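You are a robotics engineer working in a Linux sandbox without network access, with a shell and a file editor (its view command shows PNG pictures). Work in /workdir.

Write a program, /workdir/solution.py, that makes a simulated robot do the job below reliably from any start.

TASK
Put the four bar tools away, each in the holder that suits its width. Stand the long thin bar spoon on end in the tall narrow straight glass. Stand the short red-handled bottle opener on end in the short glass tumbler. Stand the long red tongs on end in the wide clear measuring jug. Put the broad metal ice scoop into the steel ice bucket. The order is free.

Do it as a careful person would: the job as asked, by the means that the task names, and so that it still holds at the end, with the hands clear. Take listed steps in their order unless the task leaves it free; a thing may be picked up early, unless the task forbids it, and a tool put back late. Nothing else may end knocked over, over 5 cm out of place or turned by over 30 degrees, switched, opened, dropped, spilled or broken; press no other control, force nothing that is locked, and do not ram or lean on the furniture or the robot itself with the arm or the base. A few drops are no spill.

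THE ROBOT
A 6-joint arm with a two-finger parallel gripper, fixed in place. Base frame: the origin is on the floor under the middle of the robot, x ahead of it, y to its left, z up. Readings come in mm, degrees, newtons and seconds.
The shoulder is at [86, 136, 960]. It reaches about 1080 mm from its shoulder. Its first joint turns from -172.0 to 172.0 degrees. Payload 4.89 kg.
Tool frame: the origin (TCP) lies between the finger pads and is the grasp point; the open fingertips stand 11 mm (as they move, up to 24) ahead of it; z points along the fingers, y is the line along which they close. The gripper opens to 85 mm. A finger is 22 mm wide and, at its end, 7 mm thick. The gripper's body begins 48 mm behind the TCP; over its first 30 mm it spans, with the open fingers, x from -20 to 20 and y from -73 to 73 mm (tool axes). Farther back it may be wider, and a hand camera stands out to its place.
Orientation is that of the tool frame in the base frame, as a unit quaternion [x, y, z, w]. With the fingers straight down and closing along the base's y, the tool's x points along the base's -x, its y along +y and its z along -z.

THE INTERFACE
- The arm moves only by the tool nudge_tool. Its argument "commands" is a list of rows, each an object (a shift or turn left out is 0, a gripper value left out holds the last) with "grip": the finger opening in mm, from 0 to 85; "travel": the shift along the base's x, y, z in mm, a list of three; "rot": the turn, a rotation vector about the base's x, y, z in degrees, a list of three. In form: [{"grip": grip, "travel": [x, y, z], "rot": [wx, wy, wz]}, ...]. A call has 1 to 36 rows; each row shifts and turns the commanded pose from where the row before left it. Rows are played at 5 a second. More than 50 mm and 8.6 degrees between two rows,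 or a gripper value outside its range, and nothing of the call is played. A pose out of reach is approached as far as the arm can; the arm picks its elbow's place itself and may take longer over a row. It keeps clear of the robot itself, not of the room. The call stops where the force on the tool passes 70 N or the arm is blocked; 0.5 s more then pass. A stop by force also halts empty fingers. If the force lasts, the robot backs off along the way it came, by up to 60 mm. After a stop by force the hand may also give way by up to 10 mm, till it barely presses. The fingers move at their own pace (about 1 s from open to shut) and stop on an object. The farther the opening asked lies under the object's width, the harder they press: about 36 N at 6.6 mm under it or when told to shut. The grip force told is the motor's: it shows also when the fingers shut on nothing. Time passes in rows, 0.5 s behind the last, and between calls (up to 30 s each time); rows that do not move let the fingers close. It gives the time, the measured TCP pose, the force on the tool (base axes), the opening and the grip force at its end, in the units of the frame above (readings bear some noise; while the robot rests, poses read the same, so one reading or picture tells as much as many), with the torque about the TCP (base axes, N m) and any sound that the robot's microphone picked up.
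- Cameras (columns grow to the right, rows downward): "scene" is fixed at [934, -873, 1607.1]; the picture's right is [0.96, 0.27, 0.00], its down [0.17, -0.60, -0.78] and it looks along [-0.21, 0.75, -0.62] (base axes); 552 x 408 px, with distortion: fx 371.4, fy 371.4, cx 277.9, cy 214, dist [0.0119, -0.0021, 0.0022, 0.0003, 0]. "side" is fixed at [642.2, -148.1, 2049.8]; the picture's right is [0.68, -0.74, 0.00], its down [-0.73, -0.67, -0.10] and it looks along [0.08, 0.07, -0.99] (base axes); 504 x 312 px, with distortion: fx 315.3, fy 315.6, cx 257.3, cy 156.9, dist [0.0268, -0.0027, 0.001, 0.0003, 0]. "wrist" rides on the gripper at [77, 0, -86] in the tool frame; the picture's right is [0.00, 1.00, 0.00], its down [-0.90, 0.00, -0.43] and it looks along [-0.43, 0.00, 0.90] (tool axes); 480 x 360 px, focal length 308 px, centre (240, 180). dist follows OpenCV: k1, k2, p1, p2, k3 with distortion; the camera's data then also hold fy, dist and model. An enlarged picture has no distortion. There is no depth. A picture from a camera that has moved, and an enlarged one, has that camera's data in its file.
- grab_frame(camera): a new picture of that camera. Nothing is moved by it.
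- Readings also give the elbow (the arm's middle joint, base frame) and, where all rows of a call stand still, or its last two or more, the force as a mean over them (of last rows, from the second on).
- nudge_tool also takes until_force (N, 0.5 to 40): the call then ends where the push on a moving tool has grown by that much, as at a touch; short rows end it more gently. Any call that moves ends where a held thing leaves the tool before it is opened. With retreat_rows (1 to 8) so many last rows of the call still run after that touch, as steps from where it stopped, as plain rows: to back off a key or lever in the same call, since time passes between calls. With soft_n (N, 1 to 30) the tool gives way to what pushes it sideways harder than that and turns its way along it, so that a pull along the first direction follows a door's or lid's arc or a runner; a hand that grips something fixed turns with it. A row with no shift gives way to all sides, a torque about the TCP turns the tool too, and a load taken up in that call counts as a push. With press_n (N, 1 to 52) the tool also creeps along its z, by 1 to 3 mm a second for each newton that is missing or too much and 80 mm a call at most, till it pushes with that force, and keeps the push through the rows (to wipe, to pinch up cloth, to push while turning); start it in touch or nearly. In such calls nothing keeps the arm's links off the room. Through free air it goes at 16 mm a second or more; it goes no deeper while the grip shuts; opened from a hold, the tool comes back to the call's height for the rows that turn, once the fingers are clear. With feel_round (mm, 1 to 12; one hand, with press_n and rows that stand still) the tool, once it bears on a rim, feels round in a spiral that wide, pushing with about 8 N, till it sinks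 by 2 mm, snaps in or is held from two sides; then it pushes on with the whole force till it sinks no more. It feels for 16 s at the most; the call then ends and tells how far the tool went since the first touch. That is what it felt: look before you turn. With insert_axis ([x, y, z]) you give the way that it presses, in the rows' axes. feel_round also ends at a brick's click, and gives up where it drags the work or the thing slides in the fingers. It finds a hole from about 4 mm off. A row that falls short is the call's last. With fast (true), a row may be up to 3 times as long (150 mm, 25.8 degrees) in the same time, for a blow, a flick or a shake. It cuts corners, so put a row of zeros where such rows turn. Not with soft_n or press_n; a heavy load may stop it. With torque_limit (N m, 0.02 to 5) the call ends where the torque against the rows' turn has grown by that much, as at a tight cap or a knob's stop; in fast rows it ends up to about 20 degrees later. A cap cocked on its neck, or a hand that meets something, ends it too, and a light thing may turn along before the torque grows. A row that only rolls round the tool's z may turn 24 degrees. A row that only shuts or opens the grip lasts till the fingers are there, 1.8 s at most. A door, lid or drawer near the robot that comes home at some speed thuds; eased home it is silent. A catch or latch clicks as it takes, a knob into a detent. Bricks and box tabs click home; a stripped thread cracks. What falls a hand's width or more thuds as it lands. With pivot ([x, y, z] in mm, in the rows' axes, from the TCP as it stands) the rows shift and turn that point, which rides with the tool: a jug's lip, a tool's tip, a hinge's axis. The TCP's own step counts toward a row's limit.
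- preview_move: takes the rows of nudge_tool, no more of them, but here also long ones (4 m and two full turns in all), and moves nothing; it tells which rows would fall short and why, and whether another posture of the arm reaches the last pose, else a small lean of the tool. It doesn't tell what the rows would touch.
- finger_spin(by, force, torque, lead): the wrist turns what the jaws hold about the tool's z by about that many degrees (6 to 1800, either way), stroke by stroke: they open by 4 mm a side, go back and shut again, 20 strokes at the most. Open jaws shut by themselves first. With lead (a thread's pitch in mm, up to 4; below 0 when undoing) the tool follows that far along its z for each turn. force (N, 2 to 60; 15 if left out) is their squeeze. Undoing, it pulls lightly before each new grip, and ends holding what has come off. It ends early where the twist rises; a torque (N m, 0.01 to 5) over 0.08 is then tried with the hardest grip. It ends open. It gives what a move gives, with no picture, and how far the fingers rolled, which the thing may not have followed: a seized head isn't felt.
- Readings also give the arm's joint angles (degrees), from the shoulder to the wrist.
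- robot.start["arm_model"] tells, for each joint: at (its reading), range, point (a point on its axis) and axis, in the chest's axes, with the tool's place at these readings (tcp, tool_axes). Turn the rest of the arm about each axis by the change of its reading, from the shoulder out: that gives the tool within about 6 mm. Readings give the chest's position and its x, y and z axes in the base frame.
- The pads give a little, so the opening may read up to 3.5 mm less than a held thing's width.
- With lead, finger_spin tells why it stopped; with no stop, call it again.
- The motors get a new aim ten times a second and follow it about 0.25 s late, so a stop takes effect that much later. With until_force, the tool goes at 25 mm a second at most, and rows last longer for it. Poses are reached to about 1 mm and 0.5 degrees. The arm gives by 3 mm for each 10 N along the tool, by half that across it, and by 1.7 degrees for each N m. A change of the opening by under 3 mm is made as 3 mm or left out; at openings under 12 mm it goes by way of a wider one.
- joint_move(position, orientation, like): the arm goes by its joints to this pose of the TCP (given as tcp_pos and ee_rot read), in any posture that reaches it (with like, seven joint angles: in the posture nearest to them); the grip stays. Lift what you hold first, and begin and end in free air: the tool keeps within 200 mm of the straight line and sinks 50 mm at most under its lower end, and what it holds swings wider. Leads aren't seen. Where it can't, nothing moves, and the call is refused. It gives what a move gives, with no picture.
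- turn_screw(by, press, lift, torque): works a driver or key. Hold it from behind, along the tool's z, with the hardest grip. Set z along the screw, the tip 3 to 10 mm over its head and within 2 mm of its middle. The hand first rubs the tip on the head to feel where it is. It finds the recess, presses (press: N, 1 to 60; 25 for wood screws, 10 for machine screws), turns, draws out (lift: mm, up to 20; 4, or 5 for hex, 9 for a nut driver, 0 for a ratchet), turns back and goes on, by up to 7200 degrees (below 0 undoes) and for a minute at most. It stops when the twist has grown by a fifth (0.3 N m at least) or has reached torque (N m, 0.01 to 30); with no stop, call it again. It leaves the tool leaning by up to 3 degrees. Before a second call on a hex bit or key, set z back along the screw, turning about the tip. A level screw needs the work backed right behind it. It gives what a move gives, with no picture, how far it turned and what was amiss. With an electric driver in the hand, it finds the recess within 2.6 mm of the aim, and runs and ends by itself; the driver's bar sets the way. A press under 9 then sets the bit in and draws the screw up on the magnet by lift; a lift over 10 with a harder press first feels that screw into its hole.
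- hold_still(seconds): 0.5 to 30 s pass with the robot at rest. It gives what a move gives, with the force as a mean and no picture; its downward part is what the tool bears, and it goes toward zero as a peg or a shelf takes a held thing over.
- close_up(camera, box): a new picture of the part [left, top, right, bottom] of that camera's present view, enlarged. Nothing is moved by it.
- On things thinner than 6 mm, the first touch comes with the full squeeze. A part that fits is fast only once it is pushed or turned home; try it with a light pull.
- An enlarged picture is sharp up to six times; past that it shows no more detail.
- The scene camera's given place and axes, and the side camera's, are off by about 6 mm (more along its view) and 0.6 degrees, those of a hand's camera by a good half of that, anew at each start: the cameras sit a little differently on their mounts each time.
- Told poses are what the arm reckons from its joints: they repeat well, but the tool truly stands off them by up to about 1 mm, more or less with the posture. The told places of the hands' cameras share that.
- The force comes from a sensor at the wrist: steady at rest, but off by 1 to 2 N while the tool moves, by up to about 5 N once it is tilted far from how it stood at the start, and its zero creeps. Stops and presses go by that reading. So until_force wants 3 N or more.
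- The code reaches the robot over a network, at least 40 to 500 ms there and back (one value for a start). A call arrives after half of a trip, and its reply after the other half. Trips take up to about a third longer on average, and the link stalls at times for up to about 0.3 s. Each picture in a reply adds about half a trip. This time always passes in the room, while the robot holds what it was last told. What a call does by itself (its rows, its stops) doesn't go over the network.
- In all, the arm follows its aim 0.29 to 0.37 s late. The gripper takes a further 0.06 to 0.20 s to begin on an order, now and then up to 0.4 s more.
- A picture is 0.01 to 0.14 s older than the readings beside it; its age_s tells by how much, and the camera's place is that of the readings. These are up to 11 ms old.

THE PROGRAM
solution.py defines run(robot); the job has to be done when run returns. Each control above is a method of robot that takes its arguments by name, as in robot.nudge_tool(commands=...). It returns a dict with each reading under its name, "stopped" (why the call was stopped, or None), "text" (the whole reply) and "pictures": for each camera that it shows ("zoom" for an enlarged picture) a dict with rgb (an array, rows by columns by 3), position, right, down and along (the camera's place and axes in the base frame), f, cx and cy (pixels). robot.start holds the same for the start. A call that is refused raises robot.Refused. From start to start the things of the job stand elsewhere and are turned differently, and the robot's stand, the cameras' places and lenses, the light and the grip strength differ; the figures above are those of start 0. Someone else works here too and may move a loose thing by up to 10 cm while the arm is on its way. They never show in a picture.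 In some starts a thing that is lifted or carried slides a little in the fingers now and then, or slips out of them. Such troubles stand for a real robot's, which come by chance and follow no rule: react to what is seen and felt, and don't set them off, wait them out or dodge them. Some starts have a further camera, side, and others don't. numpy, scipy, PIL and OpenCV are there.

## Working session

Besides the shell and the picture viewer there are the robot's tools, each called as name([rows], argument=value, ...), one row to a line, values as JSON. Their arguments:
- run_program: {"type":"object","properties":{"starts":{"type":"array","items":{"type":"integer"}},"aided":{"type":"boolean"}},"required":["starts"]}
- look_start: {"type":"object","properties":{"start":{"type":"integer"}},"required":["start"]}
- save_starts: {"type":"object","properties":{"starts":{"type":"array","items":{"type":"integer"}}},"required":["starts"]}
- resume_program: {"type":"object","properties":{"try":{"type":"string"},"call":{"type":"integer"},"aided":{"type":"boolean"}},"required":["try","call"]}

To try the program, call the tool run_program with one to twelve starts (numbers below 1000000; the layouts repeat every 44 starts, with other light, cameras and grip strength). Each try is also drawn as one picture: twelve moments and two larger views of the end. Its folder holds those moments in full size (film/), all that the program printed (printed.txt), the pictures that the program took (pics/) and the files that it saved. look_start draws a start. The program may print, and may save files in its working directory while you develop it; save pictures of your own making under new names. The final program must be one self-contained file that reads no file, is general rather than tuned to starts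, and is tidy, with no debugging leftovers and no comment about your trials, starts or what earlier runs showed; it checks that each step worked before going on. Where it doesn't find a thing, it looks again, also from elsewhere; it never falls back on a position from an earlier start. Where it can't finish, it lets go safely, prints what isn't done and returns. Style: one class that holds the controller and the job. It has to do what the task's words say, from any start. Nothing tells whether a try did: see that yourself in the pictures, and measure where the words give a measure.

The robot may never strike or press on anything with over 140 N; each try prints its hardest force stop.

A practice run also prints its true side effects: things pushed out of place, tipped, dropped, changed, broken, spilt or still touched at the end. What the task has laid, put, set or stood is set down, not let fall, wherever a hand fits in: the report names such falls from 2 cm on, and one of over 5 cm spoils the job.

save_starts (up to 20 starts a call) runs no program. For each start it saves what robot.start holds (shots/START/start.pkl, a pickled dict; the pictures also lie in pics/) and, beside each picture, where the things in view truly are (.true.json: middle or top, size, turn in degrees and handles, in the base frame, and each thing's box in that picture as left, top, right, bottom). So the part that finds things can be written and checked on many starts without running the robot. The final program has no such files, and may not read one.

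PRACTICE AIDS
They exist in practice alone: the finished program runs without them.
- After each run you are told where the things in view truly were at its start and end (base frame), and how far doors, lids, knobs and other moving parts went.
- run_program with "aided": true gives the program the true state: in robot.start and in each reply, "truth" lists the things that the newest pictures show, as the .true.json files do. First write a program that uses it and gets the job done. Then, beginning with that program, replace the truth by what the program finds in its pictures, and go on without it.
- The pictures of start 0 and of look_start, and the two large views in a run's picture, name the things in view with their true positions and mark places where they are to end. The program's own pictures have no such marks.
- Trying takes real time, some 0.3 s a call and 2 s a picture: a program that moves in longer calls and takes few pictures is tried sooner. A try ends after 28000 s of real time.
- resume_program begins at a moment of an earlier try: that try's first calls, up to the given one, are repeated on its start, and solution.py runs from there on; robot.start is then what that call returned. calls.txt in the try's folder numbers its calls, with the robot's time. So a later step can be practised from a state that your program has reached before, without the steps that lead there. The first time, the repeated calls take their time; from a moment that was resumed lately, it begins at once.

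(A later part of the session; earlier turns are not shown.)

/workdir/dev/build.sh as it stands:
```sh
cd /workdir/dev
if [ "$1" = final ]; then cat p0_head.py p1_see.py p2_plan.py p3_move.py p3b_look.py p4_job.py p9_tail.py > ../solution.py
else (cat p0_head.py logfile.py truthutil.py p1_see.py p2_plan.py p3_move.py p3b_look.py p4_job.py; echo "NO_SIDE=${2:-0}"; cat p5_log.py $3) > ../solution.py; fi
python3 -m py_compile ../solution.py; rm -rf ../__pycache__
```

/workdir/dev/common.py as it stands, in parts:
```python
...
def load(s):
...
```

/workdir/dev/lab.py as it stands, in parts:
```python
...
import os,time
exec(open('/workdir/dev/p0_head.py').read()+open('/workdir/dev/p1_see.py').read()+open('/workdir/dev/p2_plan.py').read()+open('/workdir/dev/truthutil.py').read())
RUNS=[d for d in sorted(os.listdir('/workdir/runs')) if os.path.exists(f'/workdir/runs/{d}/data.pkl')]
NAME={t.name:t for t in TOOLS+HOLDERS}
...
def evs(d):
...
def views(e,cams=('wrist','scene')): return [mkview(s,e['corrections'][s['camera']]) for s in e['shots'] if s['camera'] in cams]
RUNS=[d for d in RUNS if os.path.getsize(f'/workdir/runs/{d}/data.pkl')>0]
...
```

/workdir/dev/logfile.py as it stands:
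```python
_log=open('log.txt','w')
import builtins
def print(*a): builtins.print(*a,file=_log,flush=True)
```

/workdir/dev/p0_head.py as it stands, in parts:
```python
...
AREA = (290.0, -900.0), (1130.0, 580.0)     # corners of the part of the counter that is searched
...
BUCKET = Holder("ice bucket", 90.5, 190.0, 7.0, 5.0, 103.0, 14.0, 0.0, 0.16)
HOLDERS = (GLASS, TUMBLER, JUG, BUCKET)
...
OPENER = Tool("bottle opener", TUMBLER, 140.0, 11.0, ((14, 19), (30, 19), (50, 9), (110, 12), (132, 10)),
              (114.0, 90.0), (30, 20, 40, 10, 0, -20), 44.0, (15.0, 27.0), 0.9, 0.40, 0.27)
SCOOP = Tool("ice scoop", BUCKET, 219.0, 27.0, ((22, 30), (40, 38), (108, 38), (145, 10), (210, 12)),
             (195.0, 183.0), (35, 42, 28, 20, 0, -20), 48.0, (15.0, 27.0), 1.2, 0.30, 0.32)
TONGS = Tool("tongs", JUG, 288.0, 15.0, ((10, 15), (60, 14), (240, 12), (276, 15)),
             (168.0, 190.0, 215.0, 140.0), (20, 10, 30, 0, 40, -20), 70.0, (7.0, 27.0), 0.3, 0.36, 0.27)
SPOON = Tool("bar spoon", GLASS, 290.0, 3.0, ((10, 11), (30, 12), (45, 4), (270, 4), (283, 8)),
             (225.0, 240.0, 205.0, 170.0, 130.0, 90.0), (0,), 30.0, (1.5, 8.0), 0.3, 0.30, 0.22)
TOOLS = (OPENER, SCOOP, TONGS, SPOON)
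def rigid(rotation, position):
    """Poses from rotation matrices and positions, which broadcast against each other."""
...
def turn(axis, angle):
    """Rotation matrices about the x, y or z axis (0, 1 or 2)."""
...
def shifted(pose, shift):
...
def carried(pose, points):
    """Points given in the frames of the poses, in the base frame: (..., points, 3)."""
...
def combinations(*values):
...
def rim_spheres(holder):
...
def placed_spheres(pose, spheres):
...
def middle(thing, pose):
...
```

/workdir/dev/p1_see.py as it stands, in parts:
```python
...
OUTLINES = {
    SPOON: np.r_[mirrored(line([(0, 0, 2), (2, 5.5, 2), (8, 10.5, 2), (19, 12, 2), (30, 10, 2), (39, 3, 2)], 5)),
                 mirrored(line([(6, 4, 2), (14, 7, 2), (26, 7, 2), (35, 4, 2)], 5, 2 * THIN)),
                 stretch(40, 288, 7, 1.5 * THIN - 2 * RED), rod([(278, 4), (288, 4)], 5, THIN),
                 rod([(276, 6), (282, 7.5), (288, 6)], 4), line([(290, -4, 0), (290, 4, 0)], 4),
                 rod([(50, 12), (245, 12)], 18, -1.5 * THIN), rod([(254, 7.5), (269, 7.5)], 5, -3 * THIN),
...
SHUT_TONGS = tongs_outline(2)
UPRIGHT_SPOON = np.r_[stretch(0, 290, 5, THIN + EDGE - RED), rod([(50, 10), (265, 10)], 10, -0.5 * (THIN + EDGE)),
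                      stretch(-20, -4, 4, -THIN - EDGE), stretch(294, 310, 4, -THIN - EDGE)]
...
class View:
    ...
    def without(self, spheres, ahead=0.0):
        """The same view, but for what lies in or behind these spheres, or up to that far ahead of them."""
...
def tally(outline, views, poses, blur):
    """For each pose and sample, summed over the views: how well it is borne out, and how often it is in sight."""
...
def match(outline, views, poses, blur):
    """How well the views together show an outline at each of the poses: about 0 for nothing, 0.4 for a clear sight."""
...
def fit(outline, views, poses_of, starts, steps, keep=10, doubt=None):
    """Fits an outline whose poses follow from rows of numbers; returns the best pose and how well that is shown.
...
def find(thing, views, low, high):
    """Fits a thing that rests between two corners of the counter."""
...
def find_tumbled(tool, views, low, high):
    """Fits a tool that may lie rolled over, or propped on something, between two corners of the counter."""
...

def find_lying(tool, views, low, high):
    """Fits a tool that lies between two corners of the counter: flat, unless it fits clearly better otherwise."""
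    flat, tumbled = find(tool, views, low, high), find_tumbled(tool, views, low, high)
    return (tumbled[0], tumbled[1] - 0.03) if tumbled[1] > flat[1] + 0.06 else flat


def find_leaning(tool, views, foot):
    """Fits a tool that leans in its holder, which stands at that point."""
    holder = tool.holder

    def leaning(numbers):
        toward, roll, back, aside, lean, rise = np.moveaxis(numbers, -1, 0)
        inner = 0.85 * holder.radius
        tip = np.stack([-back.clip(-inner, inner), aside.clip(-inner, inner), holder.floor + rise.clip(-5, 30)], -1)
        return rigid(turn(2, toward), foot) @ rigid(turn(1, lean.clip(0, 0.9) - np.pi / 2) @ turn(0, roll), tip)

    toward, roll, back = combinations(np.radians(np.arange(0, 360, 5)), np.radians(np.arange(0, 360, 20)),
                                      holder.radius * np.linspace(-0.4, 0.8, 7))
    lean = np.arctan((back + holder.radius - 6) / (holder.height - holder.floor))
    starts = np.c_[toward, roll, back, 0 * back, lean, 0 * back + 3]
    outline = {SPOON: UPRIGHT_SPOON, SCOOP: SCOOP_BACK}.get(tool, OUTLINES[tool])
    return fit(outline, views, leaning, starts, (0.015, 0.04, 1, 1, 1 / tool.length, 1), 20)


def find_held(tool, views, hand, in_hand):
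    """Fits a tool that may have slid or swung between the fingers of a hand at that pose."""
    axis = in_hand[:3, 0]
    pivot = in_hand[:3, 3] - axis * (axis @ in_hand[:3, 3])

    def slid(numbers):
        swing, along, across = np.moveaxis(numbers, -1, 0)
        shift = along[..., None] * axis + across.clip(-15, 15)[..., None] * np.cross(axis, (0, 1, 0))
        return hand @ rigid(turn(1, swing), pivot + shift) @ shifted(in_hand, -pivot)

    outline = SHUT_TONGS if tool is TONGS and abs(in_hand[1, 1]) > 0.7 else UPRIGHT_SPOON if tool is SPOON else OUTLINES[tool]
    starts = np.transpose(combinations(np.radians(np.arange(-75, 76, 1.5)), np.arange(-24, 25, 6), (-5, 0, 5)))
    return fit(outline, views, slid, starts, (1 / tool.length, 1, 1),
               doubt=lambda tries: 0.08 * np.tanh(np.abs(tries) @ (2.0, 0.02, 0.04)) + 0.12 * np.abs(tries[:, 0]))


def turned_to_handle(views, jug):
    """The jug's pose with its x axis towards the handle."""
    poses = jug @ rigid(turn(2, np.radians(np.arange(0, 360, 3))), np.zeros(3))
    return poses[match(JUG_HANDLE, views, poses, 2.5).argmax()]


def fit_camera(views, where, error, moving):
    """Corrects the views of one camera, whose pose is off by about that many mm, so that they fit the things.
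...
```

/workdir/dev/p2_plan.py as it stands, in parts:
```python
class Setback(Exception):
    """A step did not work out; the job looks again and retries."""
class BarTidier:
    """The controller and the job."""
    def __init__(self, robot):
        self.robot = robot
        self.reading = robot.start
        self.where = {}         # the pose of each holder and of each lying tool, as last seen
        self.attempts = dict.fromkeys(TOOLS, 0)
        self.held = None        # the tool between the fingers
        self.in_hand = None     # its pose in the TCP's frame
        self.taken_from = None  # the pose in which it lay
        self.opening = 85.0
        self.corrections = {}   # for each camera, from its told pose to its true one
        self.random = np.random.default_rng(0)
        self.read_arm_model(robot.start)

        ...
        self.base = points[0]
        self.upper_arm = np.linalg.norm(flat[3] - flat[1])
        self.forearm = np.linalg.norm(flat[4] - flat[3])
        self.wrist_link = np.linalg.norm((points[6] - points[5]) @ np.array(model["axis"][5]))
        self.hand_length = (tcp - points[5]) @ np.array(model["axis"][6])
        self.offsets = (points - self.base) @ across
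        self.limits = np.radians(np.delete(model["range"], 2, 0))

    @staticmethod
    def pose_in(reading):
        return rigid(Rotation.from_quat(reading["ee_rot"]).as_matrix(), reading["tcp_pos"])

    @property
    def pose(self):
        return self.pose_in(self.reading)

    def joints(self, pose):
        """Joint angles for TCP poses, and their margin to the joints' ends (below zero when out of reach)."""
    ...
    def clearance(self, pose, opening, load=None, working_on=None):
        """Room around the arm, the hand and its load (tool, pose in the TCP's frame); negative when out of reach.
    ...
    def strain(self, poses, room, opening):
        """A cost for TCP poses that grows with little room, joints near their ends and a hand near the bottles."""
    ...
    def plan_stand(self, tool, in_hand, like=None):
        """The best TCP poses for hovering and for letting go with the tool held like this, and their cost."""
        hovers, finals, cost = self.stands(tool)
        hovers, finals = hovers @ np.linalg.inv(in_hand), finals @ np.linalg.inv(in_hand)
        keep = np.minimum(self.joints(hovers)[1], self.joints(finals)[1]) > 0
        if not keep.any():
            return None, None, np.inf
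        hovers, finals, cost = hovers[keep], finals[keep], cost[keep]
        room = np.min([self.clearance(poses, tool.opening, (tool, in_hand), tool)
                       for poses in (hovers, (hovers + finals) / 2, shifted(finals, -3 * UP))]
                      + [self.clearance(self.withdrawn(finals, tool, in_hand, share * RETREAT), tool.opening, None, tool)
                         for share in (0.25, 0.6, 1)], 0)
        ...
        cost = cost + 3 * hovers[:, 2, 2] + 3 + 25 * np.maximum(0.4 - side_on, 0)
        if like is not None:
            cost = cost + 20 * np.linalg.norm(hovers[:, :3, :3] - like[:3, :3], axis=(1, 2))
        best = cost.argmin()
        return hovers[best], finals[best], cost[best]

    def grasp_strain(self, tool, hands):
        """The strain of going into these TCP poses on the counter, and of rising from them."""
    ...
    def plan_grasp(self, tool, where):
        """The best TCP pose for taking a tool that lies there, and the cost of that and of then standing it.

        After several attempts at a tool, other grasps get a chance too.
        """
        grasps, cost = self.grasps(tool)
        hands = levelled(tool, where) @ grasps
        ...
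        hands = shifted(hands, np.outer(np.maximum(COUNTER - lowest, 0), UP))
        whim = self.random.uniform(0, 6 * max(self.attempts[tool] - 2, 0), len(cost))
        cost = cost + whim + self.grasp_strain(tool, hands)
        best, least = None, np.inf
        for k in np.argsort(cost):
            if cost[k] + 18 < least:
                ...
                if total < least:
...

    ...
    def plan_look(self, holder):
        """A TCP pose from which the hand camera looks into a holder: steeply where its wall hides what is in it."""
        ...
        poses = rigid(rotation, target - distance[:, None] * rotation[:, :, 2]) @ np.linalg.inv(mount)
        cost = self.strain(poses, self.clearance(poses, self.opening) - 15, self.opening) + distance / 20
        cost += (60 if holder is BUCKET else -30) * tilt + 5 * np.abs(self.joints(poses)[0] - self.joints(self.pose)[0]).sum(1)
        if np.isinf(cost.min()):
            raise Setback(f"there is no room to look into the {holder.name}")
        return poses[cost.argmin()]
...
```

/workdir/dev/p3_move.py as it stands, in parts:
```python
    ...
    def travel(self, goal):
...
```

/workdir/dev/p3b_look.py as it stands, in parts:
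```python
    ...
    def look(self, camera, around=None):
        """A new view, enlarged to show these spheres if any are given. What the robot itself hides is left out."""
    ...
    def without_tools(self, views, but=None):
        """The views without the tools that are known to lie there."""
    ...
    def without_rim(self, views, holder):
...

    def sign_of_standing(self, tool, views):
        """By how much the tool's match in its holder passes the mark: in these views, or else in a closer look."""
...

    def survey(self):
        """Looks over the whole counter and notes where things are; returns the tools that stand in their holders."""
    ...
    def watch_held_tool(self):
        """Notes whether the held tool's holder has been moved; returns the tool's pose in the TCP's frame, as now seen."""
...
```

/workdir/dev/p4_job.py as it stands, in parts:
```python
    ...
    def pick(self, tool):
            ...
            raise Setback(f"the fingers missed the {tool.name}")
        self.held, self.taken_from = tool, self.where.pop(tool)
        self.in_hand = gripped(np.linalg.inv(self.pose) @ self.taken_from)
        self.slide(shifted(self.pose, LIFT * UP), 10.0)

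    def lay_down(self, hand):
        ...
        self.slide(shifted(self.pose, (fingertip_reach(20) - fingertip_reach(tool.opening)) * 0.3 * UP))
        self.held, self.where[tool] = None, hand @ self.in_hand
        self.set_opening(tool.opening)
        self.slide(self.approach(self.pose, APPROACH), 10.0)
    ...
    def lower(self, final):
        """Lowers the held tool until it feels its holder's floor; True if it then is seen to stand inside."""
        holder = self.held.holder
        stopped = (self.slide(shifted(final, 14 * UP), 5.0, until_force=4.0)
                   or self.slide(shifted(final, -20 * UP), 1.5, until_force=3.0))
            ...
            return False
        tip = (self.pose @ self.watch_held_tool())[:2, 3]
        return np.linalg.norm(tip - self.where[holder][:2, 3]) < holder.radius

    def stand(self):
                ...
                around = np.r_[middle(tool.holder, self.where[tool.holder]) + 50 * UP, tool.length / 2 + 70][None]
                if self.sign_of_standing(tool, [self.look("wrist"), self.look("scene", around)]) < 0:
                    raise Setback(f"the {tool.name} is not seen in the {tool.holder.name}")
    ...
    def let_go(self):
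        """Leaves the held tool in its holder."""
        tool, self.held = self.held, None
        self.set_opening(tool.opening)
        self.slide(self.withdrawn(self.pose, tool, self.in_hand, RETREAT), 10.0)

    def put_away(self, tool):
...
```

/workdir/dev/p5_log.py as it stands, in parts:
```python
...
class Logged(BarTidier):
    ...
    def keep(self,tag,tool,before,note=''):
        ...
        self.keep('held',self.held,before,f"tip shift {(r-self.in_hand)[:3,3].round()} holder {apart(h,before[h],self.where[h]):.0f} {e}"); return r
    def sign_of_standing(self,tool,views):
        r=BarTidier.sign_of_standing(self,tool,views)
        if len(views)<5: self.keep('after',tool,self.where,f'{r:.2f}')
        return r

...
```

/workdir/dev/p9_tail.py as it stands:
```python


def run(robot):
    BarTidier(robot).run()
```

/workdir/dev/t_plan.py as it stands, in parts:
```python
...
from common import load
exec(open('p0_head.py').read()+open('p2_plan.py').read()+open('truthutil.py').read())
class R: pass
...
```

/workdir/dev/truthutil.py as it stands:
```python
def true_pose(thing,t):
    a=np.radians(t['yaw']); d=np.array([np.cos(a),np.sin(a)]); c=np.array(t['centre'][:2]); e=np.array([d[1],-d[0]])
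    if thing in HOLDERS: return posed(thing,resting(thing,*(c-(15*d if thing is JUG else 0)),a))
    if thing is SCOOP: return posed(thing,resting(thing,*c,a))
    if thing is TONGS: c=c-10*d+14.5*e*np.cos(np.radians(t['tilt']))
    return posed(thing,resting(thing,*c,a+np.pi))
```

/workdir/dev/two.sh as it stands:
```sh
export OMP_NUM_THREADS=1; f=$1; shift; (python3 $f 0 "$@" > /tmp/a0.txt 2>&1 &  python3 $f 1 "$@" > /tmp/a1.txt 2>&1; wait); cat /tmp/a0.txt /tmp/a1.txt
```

View /workdir/view/a.png

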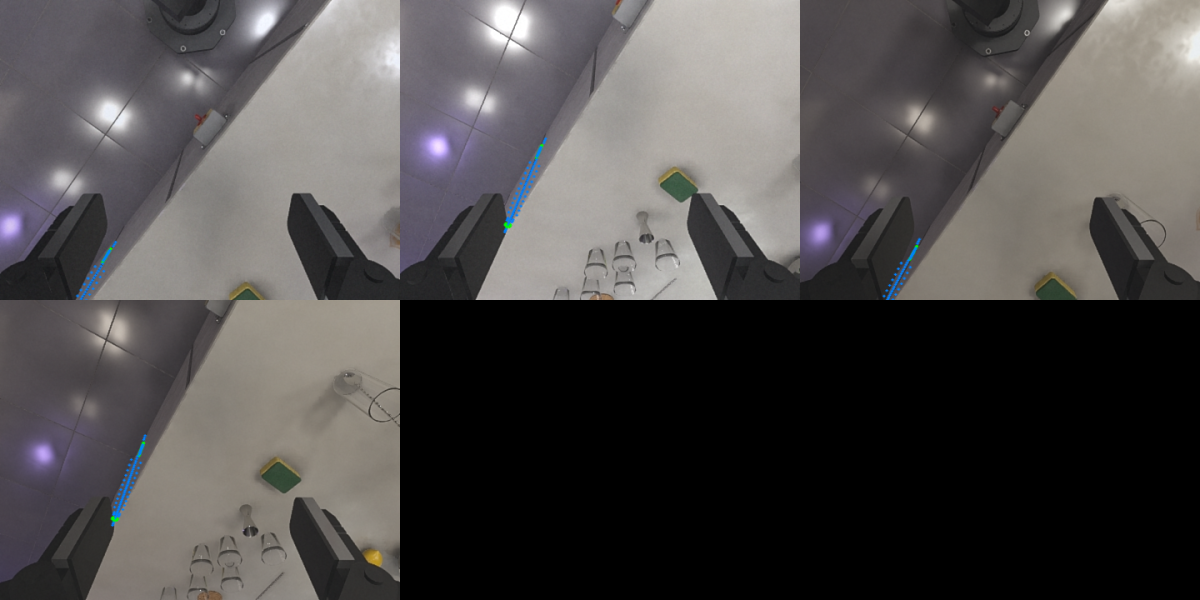

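```bash
cd /workdir/dev; cat > t.py <<'EOF'
from lab import *
A=[]
for s in range(60):
    d,T=load(s); A.append([T[t.name]['centre'][:2] for t in TOOLS+HOLDERS])
A=np.array(A)
for k,t in enumerate(TOOLS+HOLDERS): print(t.name,A[:,k].min(0),A[:,k].max(0))
e=evs('013_start0')[0]; V=views(e,('wrist',))
xs=np.arange(300,1150,100); ys=np.arange(-900,750,100); print('   ',ys)
for x in xs:
    P=rigid(np.eye(3),np.c_[0*ys+x,ys,0*ys+855]); print(x,tally(np.array([[0,0,0,1,0,0,0,1,0,0.]]),V,P,4.)[1][:,0].astype(int))
R=pickle.load(open('room.pkl','rb')); print(sorted({(tuple(np.round(R[s][:2,2]))) for s in range(44)}))
EOF
python3 t.py
```

```text
bottle opener [ 408. -471.] [862.  88.]
ice scoop [380. -89.] [746. 463.]
tongs [ 421. -300.] [788. 265.]
bar spoon [ 371. -795.] [814. -91.]
tall glass [ 542. -648.] [1032.  -70.]
tumbler [ 450. -685.] [ 1.025e+03 -1.000e+00]
measuring jug [ 730. -377.] [1097.  249.]
ice bucket [709. -21.] [1014.  475.]
    [-900 -800 -700 -600 -500 -400 -300 -200 -100    0  100  200  300  400
  500  600  700]
300 [1 2 3 4 4 2 2 3 3 1 2 2 2 2 2 2 2]
400 [3 4 3 4 4 5 3 3 4 3 3 3 2 3 2 2 2]
500 [3 4 5 4 5 6 5 4 4 4 3 3 4 4 3 1 1]
600 [3 3 5 4 4 6 6 5 7 5 6 6 4 4 4 2 1]
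700 [2 4 4 7 5 5 6 6 6 8 6 7 4 5 4 4 3]
800 [3 3 4 7 7 6 5 4 5 6 7 5 5 5 5 3 3]
900 [4 3 4 6 6 8 6 9 7 7 8 7 8 5 4 3 3]
1000 [3 4 6 5 4 5 6 8 7 5 8 7 6 4 3 3 3]
1100 [4 4 5 5 5 4 5 7 6 6 6 7 5 3 3 3 3]
[(np.float64(-62.0), np.float64(5.0)), (np.float64(-52.0), np.float64(8.0)), (np.float64(-50.0), np.float64(2.0)), (np.float64(-48.0), np.float64(-45.0)), (np.float64(-48.0), np.float64(48.0)), (np.float64(-45.0), np.float64(-10.0)), (np.float64(-45.0), np.float64(55.0)), (np.float64(-42.0), np.float64(-45.0)), (np.float64(-42.0), np.float64(8.0)), (np.float64(-10.0), np.float64(-5.0)), (np.float64(-5.0), np.float64(42.0)), (np.float64(-5.0), np.float64(55.0)), (np.float64(-2.0), np.float64(-50.0)), (np.float64(-2.0), np.float64(-35.0)), (np.float64(-2.0), np.float64(0.0)), (np.float64(-2.0), np.float64(15.0)), (np.float64(0.0), np.float64(-45.0)), (np.float64(0.0), np.float64(-40.0)), (np.float64(0.0), np.float64(-38.0)), (np.float64(0.0), np.float64(0.0)), (np.float64(0.0), np.float64(8.0)), (np.float64(2.0), np.float64(10.0)), (np.float64(2.0), np.float64(52.0)), (np.float64(5.0), np.float64(-5.0)), (np.float64(5.0), np.float64(45.0)), (np.float64(7.0), np.float64(15.0)), (np.float64(8.0), np.float64(52.0)), (np.float64(8.0), np.float64(60.0)), (np.float64(10.0), np.float64(5.0)), (np.float64(42.0), np.float64(-45.0)), (np.float64(45.0), np.float64(8.0)), (np.float64(45.0), np.float64(58.0)), (np.float64(46.0), np.float64(-60.0)), (np.float64(46.0), np.float64(-2.0)), (np.float64(48.0), np.float64(-30.0)), (np.float64(50.0), np.float64(-5.0)), (np.float64(50.0), np.float64(0.0)), (np.float64(53.0), np.float64(-10.0)), (np.float64(55.0), np.float64(-5.0)), (np.float64(55.0), np.float64(-2.0)), (np.float64(60.0), np.float64(-42.0)), (np.float64(98.0), np.float64(402.0)),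 (np.float64(100.0), np.float64(-95.0)), (np.float64(100.0), np.float64(200.0))]
```

```bash
cd /workdir/dev; cat > ed.py <<'EOF'
def sub(path, pairs):
    s=open(path).read()
    for a,b in pairs:
        assert s.count(a)==1,(path,a,s.count(a))
        s=s.replace(a,b)
    open(path,'w').write(s)
def between(path,a,b,new):
    s=open(path).read(); i=s.index(a); j=s.index(b,i) if b else len(s); open(path,'w').write(s[:i]+new+s[j:])
EOF
python3 - <<'EOF'
from ed import *
sub('p0_head.py',[("0.9, 0.40, 0.27)","0.9, 0.40, 0.33)"),("1.2, 0.30, 0.32)","1.2, 0.30, 0.30)"),("0.3, 0.36, 0.27)","0.3, 0.36, 0.26)")])
between('p1_see.py','def find_lying(','def find_leaning(','')
between('p1_see.py','def find_held(','def turned_to_handle','''def find_held(tool, views, hand, in_hand):
    """Fits a tool in the fingers of a hand at that pose: about as it was, unless it has clearly slid or swung."""
    axis = in_hand[:3, 0]
    pivot = in_hand[:3, 3] - axis * (axis @ in_hand[:3, 3])

    def slid(numbers):
        swing, along, across = np.moveaxis(numbers, -1, 0)
        shift = along[..., None] * axis + across.clip(-15, 15)[..., None] * np.cross(axis, (0, 1, 0))
        return hand @ rigid(turn(1, swing), pivot + shift) @ shifted(in_hand, -pivot)

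    def doubt(numbers):
        return 0.08 * np.tanh(np.abs(numbers) @ (2.0, 0.02, 0.04)) + 0.12 * np.abs(numbers[:, 0])

    outline = UPRIGHT_SPOON if tool is SPOON else OUTLINES[tool]
    if tool is TONGS and abs(in_hand[1, 1]) > 0.7:
        outline = SHUT_TONGS
    starts = np.transpose(combinations(np.radians(np.arange(-75, 76, 1.5)), np.arange(-24, 25, 6), (-5, 0, 5)))
    near, far = (fit(outline, views, slid, some, (1 / tool.length, 1, 1), doubt=doubt)
                 for some in (np.zeros((1, 3)), starts))
    return far if far[1] > near[1] + 0.04 else near


''')
sub('p2_plan.py',[
('''        self.attempts = dict.fromkeys(TOOLS, 0)
''','''        self.left_at = {}       # for a tool that has been held, where it last left the fingers
        self.stood = set()      # the tools that left the fingers in or over their holders
        self.attempts = dict.fromkeys(TOOLS, 0)
'''),
('''    @staticmethod
    def grasps(tool):''','''    def whim(self, tool, count):
        """Random costs for so many choices; after several attempts at a tool they give the other choices a chance."""
        return self.random.uniform(0, 6 * max(self.attempts[tool] - 2, 0), count)

    @staticmethod
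    def grasps(tool):'''),
('''        whim = self.random.uniform(0, 6 * max(self.attempts[tool] - 2, 0), len(cost))
        cost = cost + whim + self.grasp_strain(tool, hands)
''','''        cost = cost + self.whim(tool, len(cost)) + self.grasp_strain(tool, hands)
'''),
('''standing it.

        After several attempts at a tool, other grasps get a chance too.
        """
''','''standing it."""
'''),
('''        if like is not None:
            cost = cost + 20 * np.linalg.norm(hovers[:, :3, :3] - like[:3, :3], axis=(1, 2))
        best = cost.argmin()
''','''        if like is None:
            best = np.argmin(cost + 3 * self.whim(tool, len(cost)))
        else:
            best = np.argmin(cost + 20 * np.linalg.norm(hovers[:, :3, :3] - like[:3, :3], axis=(1, 2)))
'''),
('''        cost = self.strain(poses, self.clearance(poses, self.opening) - 15, self.opening) + distance / 20
        cost += (60 if holder is BUCKET else -30) * tilt + 5 * np.abs(self.joints(poses)[0] - self.joints(self.pose)[0]).sum(1)
''','''        cost = self.strain(poses, self.clearance(poses, self.opening) - 15, self.opening) + distance / 20
        cost += (90 if holder is BUCKET else -30) * tilt + self.random.uniform(0, 8, len(poses))
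        cost += 5 * np.abs(self.joints(poses)[0] - self.joints(self.pose)[0]).sum(1)
'''),
])
sub('p3_move.py',[
('''            tool, self.held = self.held, None
            raise Setback(f"the {tool.name} slipped out of the fingers")
        return self.reading["stopped"]
''','''            raise Setback(f"the {self.part_with().name} slipped out of the fingers")
        return self.reading["stopped"]

    def part_with(self):
        """Notes that the held tool leaves the fingers here, and returns it."""
        tool, self.held = self.held, None
        pose = self.pose @ self.in_hand
        self.left_at[tool] = middle(tool, pose)[:2]
        if self.tip_in_holder(tool, pose):
            self.stood.add(tool)
        return tool

    def tip_in_holder(self, tool, pose):
        """Whether a tool at that pose has its tip in or over its holder."""
        return np.linalg.norm(pose[:2, 3] - self.where[tool.holder][:2, 3]) < tool.holder.radius
''')])
between('p3b_look.py','    def sign_of_standing','    def survey(self)','''    def is_standing(self, tool, views):
        """Whether the tool is seen in its holder: in these views if the holder is clear, or else in a closer look."""
        def seen_in(some):
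            foot = self.where[tool.holder][:3, 3]
            return find_leaning(tool, self.without_rim(some, tool.holder), foot)[1] > tool.sure_stood

        if tool.holder not in self.where:
            return False
        if tool.holder is not BUCKET and seen_in(views):
            return True
        self.travel(self.plan_look(tool.holder))
        return seen_in([self.look("wrist")])

    def find_lying(self, tool, views):
        """A tool's pose on the counter and its match. Near where it left the fingers, it may have tumbled."""
        views = self.without_tools(views)
        flat = find(tool, views, *AREA)
        if tool in self.left_at:
            pose, seen = find_tumbled(tool, views, self.left_at[tool] - 280, self.left_at[tool] + 280)
        elif flat[1] < tool.sure:
            pose, seen = find_tumbled(tool, views, *AREA)
        else:
            return flat
        return (pose, seen - 0.03) if seen > flat[1] + 0.06 else flat

    def find_tool(self, tool, views):
        """Notes where a tool lies, if it does; True if it is seen in its holder instead."""
        expected = tool in self.stood
        if expected and self.is_standing(tool, views):
            return True
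        pose, seen = self.find_lying(tool, views)
        if seen < tool.sure + 0.08 * expected:
            return not expected and self.is_standing(tool, views)
        if tool.holder in self.where and self.tip_in_holder(tool, pose):
            return True
        self.where[tool] = pose
        return False

''')
sub('p4_job.py',[
('''                if self.sign_of_standing(tool, [self.look("wrist"), self.look("scene", around)]) < 0:''',
 '''                if not self.is_standing(tool, [self.look("wrist"), self.look("scene", around)]):'''),
('''        self.held, self.taken_from = tool, self.where.pop(tool)
''','''        self.held, self.taken_from = tool, self.where.pop(tool)
        self.stood.discard(tool)
'''),
('''        self.held, self.where[tool] = None, hand @ self.in_hand
''','''        self.where[self.part_with()] = hand @ self.in_hand
'''),
('''        holder = self.held.holder
        stopped = (self''','''        stopped = (self'''),
('''        tip = (self.pose @ self.watch_held_tool())[:2, 3]
        return np.linalg.norm(tip - self.where[holder][:2, 3]) < holder.radius
''','''        return self.tip_in_holder(self.held, self.pose @ self.watch_held_tool())
'''),
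('''        tool, self.held = self.held, None
        self.set_opening''','''        tool = self.part_with()
        self.set_opening'''),
])
sub('p5_log.py',[('''    def sign_of_standing(self,tool,views):
        r=BarTidier.sign_of_standing(self,tool,views)
        if len(views)<5: self.keep('after',tool,self.where,f'{r:.2f}')
''','''    def is_standing(self,tool,views):
        r=BarTidier.is_standing(self,tool,views)
        if len(views)<5: self.keep('after',tool,self.where,f'{r}')
'''),("EMPTY=1","EMPTY=0")])
EOF
cat t_held.py; grep -h -m1 ' survey ' ../runs/01[23]*/log.txt | sed 's/.*| //' | grep -oE '^(find\([a-z ]*\) [0-9.]* ){8}' | sed 's/find//g'
```

```text
from lab import *
cal={**pickle.load(open('self0.pkl','rb')),**pickle.load(open('self1.pkl','rb'))}
cams=sys.argv[2].split(',')
for d in RUNS[int(sys.argv[1])::2]:
    o=d[9:]; E=events(d); n=0
    for k,e in enumerate(E):
        if e['tag']=='landed':
            t=NAME[e['tool']]; V=[mkview(s,cal[d,s['camera']]) for s in e['shots']]; n=0
            a,ra=settle(t,V,place_of(t,true_pose(t,e['truth'][t.name]))); nominal=gripped(np.linalg.inv(e['shots'][0]['pose'])@a)
        if e['tag']=='held':
            V=[mkview(s,cal[d,s['camera']]) for s in e['shots'] if s['camera'] in cams]; hand=e['shots'][0]['pose']
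            if not V: continue
            V=[v.without(placed_spheres(cal[d][t.holder.name],rim_spheres(t.holder)),400) for v in V]
            a,ra=find_held(t,V,hand,nominal); true=hand@E[k+1]['in_hand']
            o+=(f" |{t.name[-5:]}({np.linalg.norm((hand@nominal-true)[:2,3]):.0f})" if n==0 else '')+f" {ra:.2f}:{np.linalg.norm((a-true)[:2,3]):.0f}"; n+=1
    print(o)
(glass) 0.39 (mbler) 0.44 (g jug) 0.35 (ucket) 0.34 (pener) 0.63 (scoop) 0.37 (tongs) 0.63 (spoon) 0.47 
(glass) 0.51 (mbler) 0.45 (g jug) 0.46 (ucket) 0.33 (pener) 0.66 (scoop) 0.37 (tongs) 0.67 (spoon) 0.56 
(glass) 0.41 (mbler) 0.40 (g jug) 0.36 (ucket) 0.29 (pener) 0.48 (scoop) 0.33 (tongs) 0.58 (spoon) 0.32 
(glass) 0.45 (mbler) 0.51 (g jug) 0.44 (ucket) 0.33 (pener) 0.68 (scoop) 0.47 (tongs) 0.62 (spoon) 0.46 
(glass) 0.42 (mbler) 0.48 (g jug) 0.48 (ucket) 0.35 (pener) 0.64 (scoop) 0.51 (tongs) 0.68 (spoon) 0.52 
(glass) 0.36 (mbler) 0.47 (g jug) 0.42 (ucket) 0.30 (pener) 0.68 (scoop) 0.48 (tongs) 0.61 (spoon) 0.44 
(glass) 0.46 (mbler) 0.40 (g jug) 0.46 (ucket) 0.37 (pener) 0.66 (scoop) 0.37 (tongs) 0.68 (spoon) 0.57 
(glass) 0.45 (mbler) 0.47 (g jug) 0.41 (ucket) 0.31 (pener) 0.61 (scoop) 0.36 (tongs) 0.68 (spoon) 0.49 
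(glass) 0.57 (mbler) 0.51 (g jug) 0.49 (ucket) 0.32 (pener) 0.64 (scoop) 0.52 (tongs) 0.67 (spoon) 0.56 
(glass) 0.42 (mbler) 0.48 (g jug) 0.48 (ucket) 0.35 (pener) 0.65 (scoop) 0.50 (tongs) 0.68 (spoon) 0.52 
(glass) 0.37 (mbler) 0.45 (g jug) 0.38 (ucket) 0.33 (pener) 0.65 (scoop) 0.45 (tongs) 0.63 (spoon) 0.41 
(glass) 0.36 (mbler) 0.36 (g jug) 0.34 (ucket) 0.27 (pener) 0.46 (scoop) 0.41 (tongs) 0.44 (spoon) 0.39 
(glass) 0.39 (mbler) 0.35 (g jug) 0.33 (ucket) 0.25 (pener) 0.50 (scoop) 0.33 (tongs) 0.49 (spoon) 0.39 
```

```bash
cd /workdir/dev; cat > t_held.py <<'EOF'
from lab import *
for d in [r for r in RUNS if r[:3]>=sys.argv[2]][int(sys.argv[1])::2]:
    o=d[2:]; n={}
    for e in evs(d):
        if e['tag']=='held':
            t=NAME[e['tool']]; n[t]=n.get(t,0)+1
            if n[t]>4: continue
            hand=e['shots'][0]['pose']; V=[v.without(placed_spheres(e['where'][t.holder.name],rim_spheres(t.holder)),400) for v in views(e,('scene',))]
            a,r=find_held(t,V,hand,e['in_hand']); c=carried(np.linalg.inv(a),np.array([e['truth'][t.name]['centre']]))[0]
            o+=(f" |{t.name[-3:]}" if n[t]==1 else '')+f" {r:.2f}:{np.linalg.norm((a-hand@e['in_hand'])[:3,3]):.0f}/{c[2]:.0f}"
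    print(o)
EOF
sh two.sh t_held.py 011
```

```text
1_start12 |ner 0.42:14/2 0.47:0/2 0.39:1/2 |oop 0.21:5/-4 0.12:3/-6 |ngs 0.50:27/1 0.53:0/1 0.49:0/0 |oon 0.36:31/2 0.39:1/2 0.34:1/2
2_start16 |ner 0.37:5/2 0.46:1/3 0.32:0/3 |oop 0.13:44/-4 0.18:1/-5 0.09:9/-9 |ngs 0.31:6/0 0.32:2/-1 0.21:3/-2 |oon 0.37:4/-2 0.25:1/-2
2_start20 |ner 0.26:12/8 0.30:3/8 0.22:5/11 |ngs 0.36:5/-2 0.39:2/-1 |oop 0.16:74/-13 0.23:2/-11 0.25:6/-9 0.10:8/-6 |oon 0.46:10/-0 0.43:0/0 0.25:2/-0
2_start7 |oop 0.17:8/-7 0.05:7/-13 |ngs 0.49:7/-1 0.52:1/-2 0.42:11/-1 |oon 0.26:37/-2 0.16:7/2 |ner 0.31:3/0 0.32:1/-0 0.20:2/-3 0.28:3/-3
3_start0 |ner 0.40:6/2 0.40:6/2 0.39:1/1 |oop 0.28:3/-7 0.10:1/-9 |ngs 0.43:2/-1 0.41:1/-1 |oon 0.33:0/1 0.30:1/2 0.28:6/1
3_start21 |ner 0.39:5/0 0.36:1/-0 |oop 0.15:24/-2 0.17:2/-3 0.04:8/-2 |ngs 0.33:4/-1 0.32:5/-5 |oon 0.36:6/0 0.30:1/-0
3_start25 |ner 0.48:6/3 0.48:9/4 0.48:1/4 |oop 0.23:1/-7 0.05:2/-7 |ngs 0.40:4/-1 0.38:1/-1 |oon 0.31:2/3 0.29:1/2
2_start14 |ner 0.41:15/9 0.45:2/9 0.47:3/9 0.40:2/8 |oop 0.24:8/-2 0.25:1/-2 0.16:0/-2 |ngs 0.44:6/4 0.42:3/4 |oon 0.34:7/6 0.35:1/6 0.35:7/8
2_start19 |ner 0.37:1/2 0.30:1/2 |oop 0.18:5/-8 0.03:7/-6 |ngs 0.40:4/3 0.37:2/1 |oon 0.27:3/1 0.22:0/1
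2_start21 |ner 0.40:7/2 0.41:0/2 0.36:5/2 |ngs 0.34:16/-2 0.34:4/-1 0.32:3/-2 |oon 0.37:11/4 0.37:0/4 0.28:2/2
2_start8 |ner 0.00:0/-0 0.01:4/-0 |oop 0.15:4/-8 0.10:2/-8 |ngs 0.44:3/-1 0.47:0/-1 |oon 0.25:4/1 0.25:1/0
3_start17 |ner 0.37:10/4 0.41:3/3 0.41:1/2 |oop 0.22:5/-8 0.06:7/-5 |ngs 0.41:9/-1 0.43:0/0 0.41:1/-1 |oon 0.34:8/-4 0.33:0/-4 0.24:0/-4 0.31:4/2
3_start22 |oop 0.21:2/-8 0.00:1/-7 |ngs 0.49:2/0 0.43:2/-0 |ner 0.43:5/2 0.36:2/3 |oon 0.31:2/-0 0.24:1/-0 0.30:1/0 0.24:4/-1 0.30:3/3 0.25:3/2
3_start5 |ner 0.46:4/1 0.41:3/1 |oop 0.25:2/-8 0.11:4/-10 |ngs 0.42:3/-0 0.42:1/-0 |oon 0.35:4/2 0.27:1/2
```

```bash
cd /workdir/dev; python3 -c "
from common import load
print([s for s in range(60) if 'side' not in load(s)[0]['pictures']])"; sh build.sh dev 1
```

```text
[]
```

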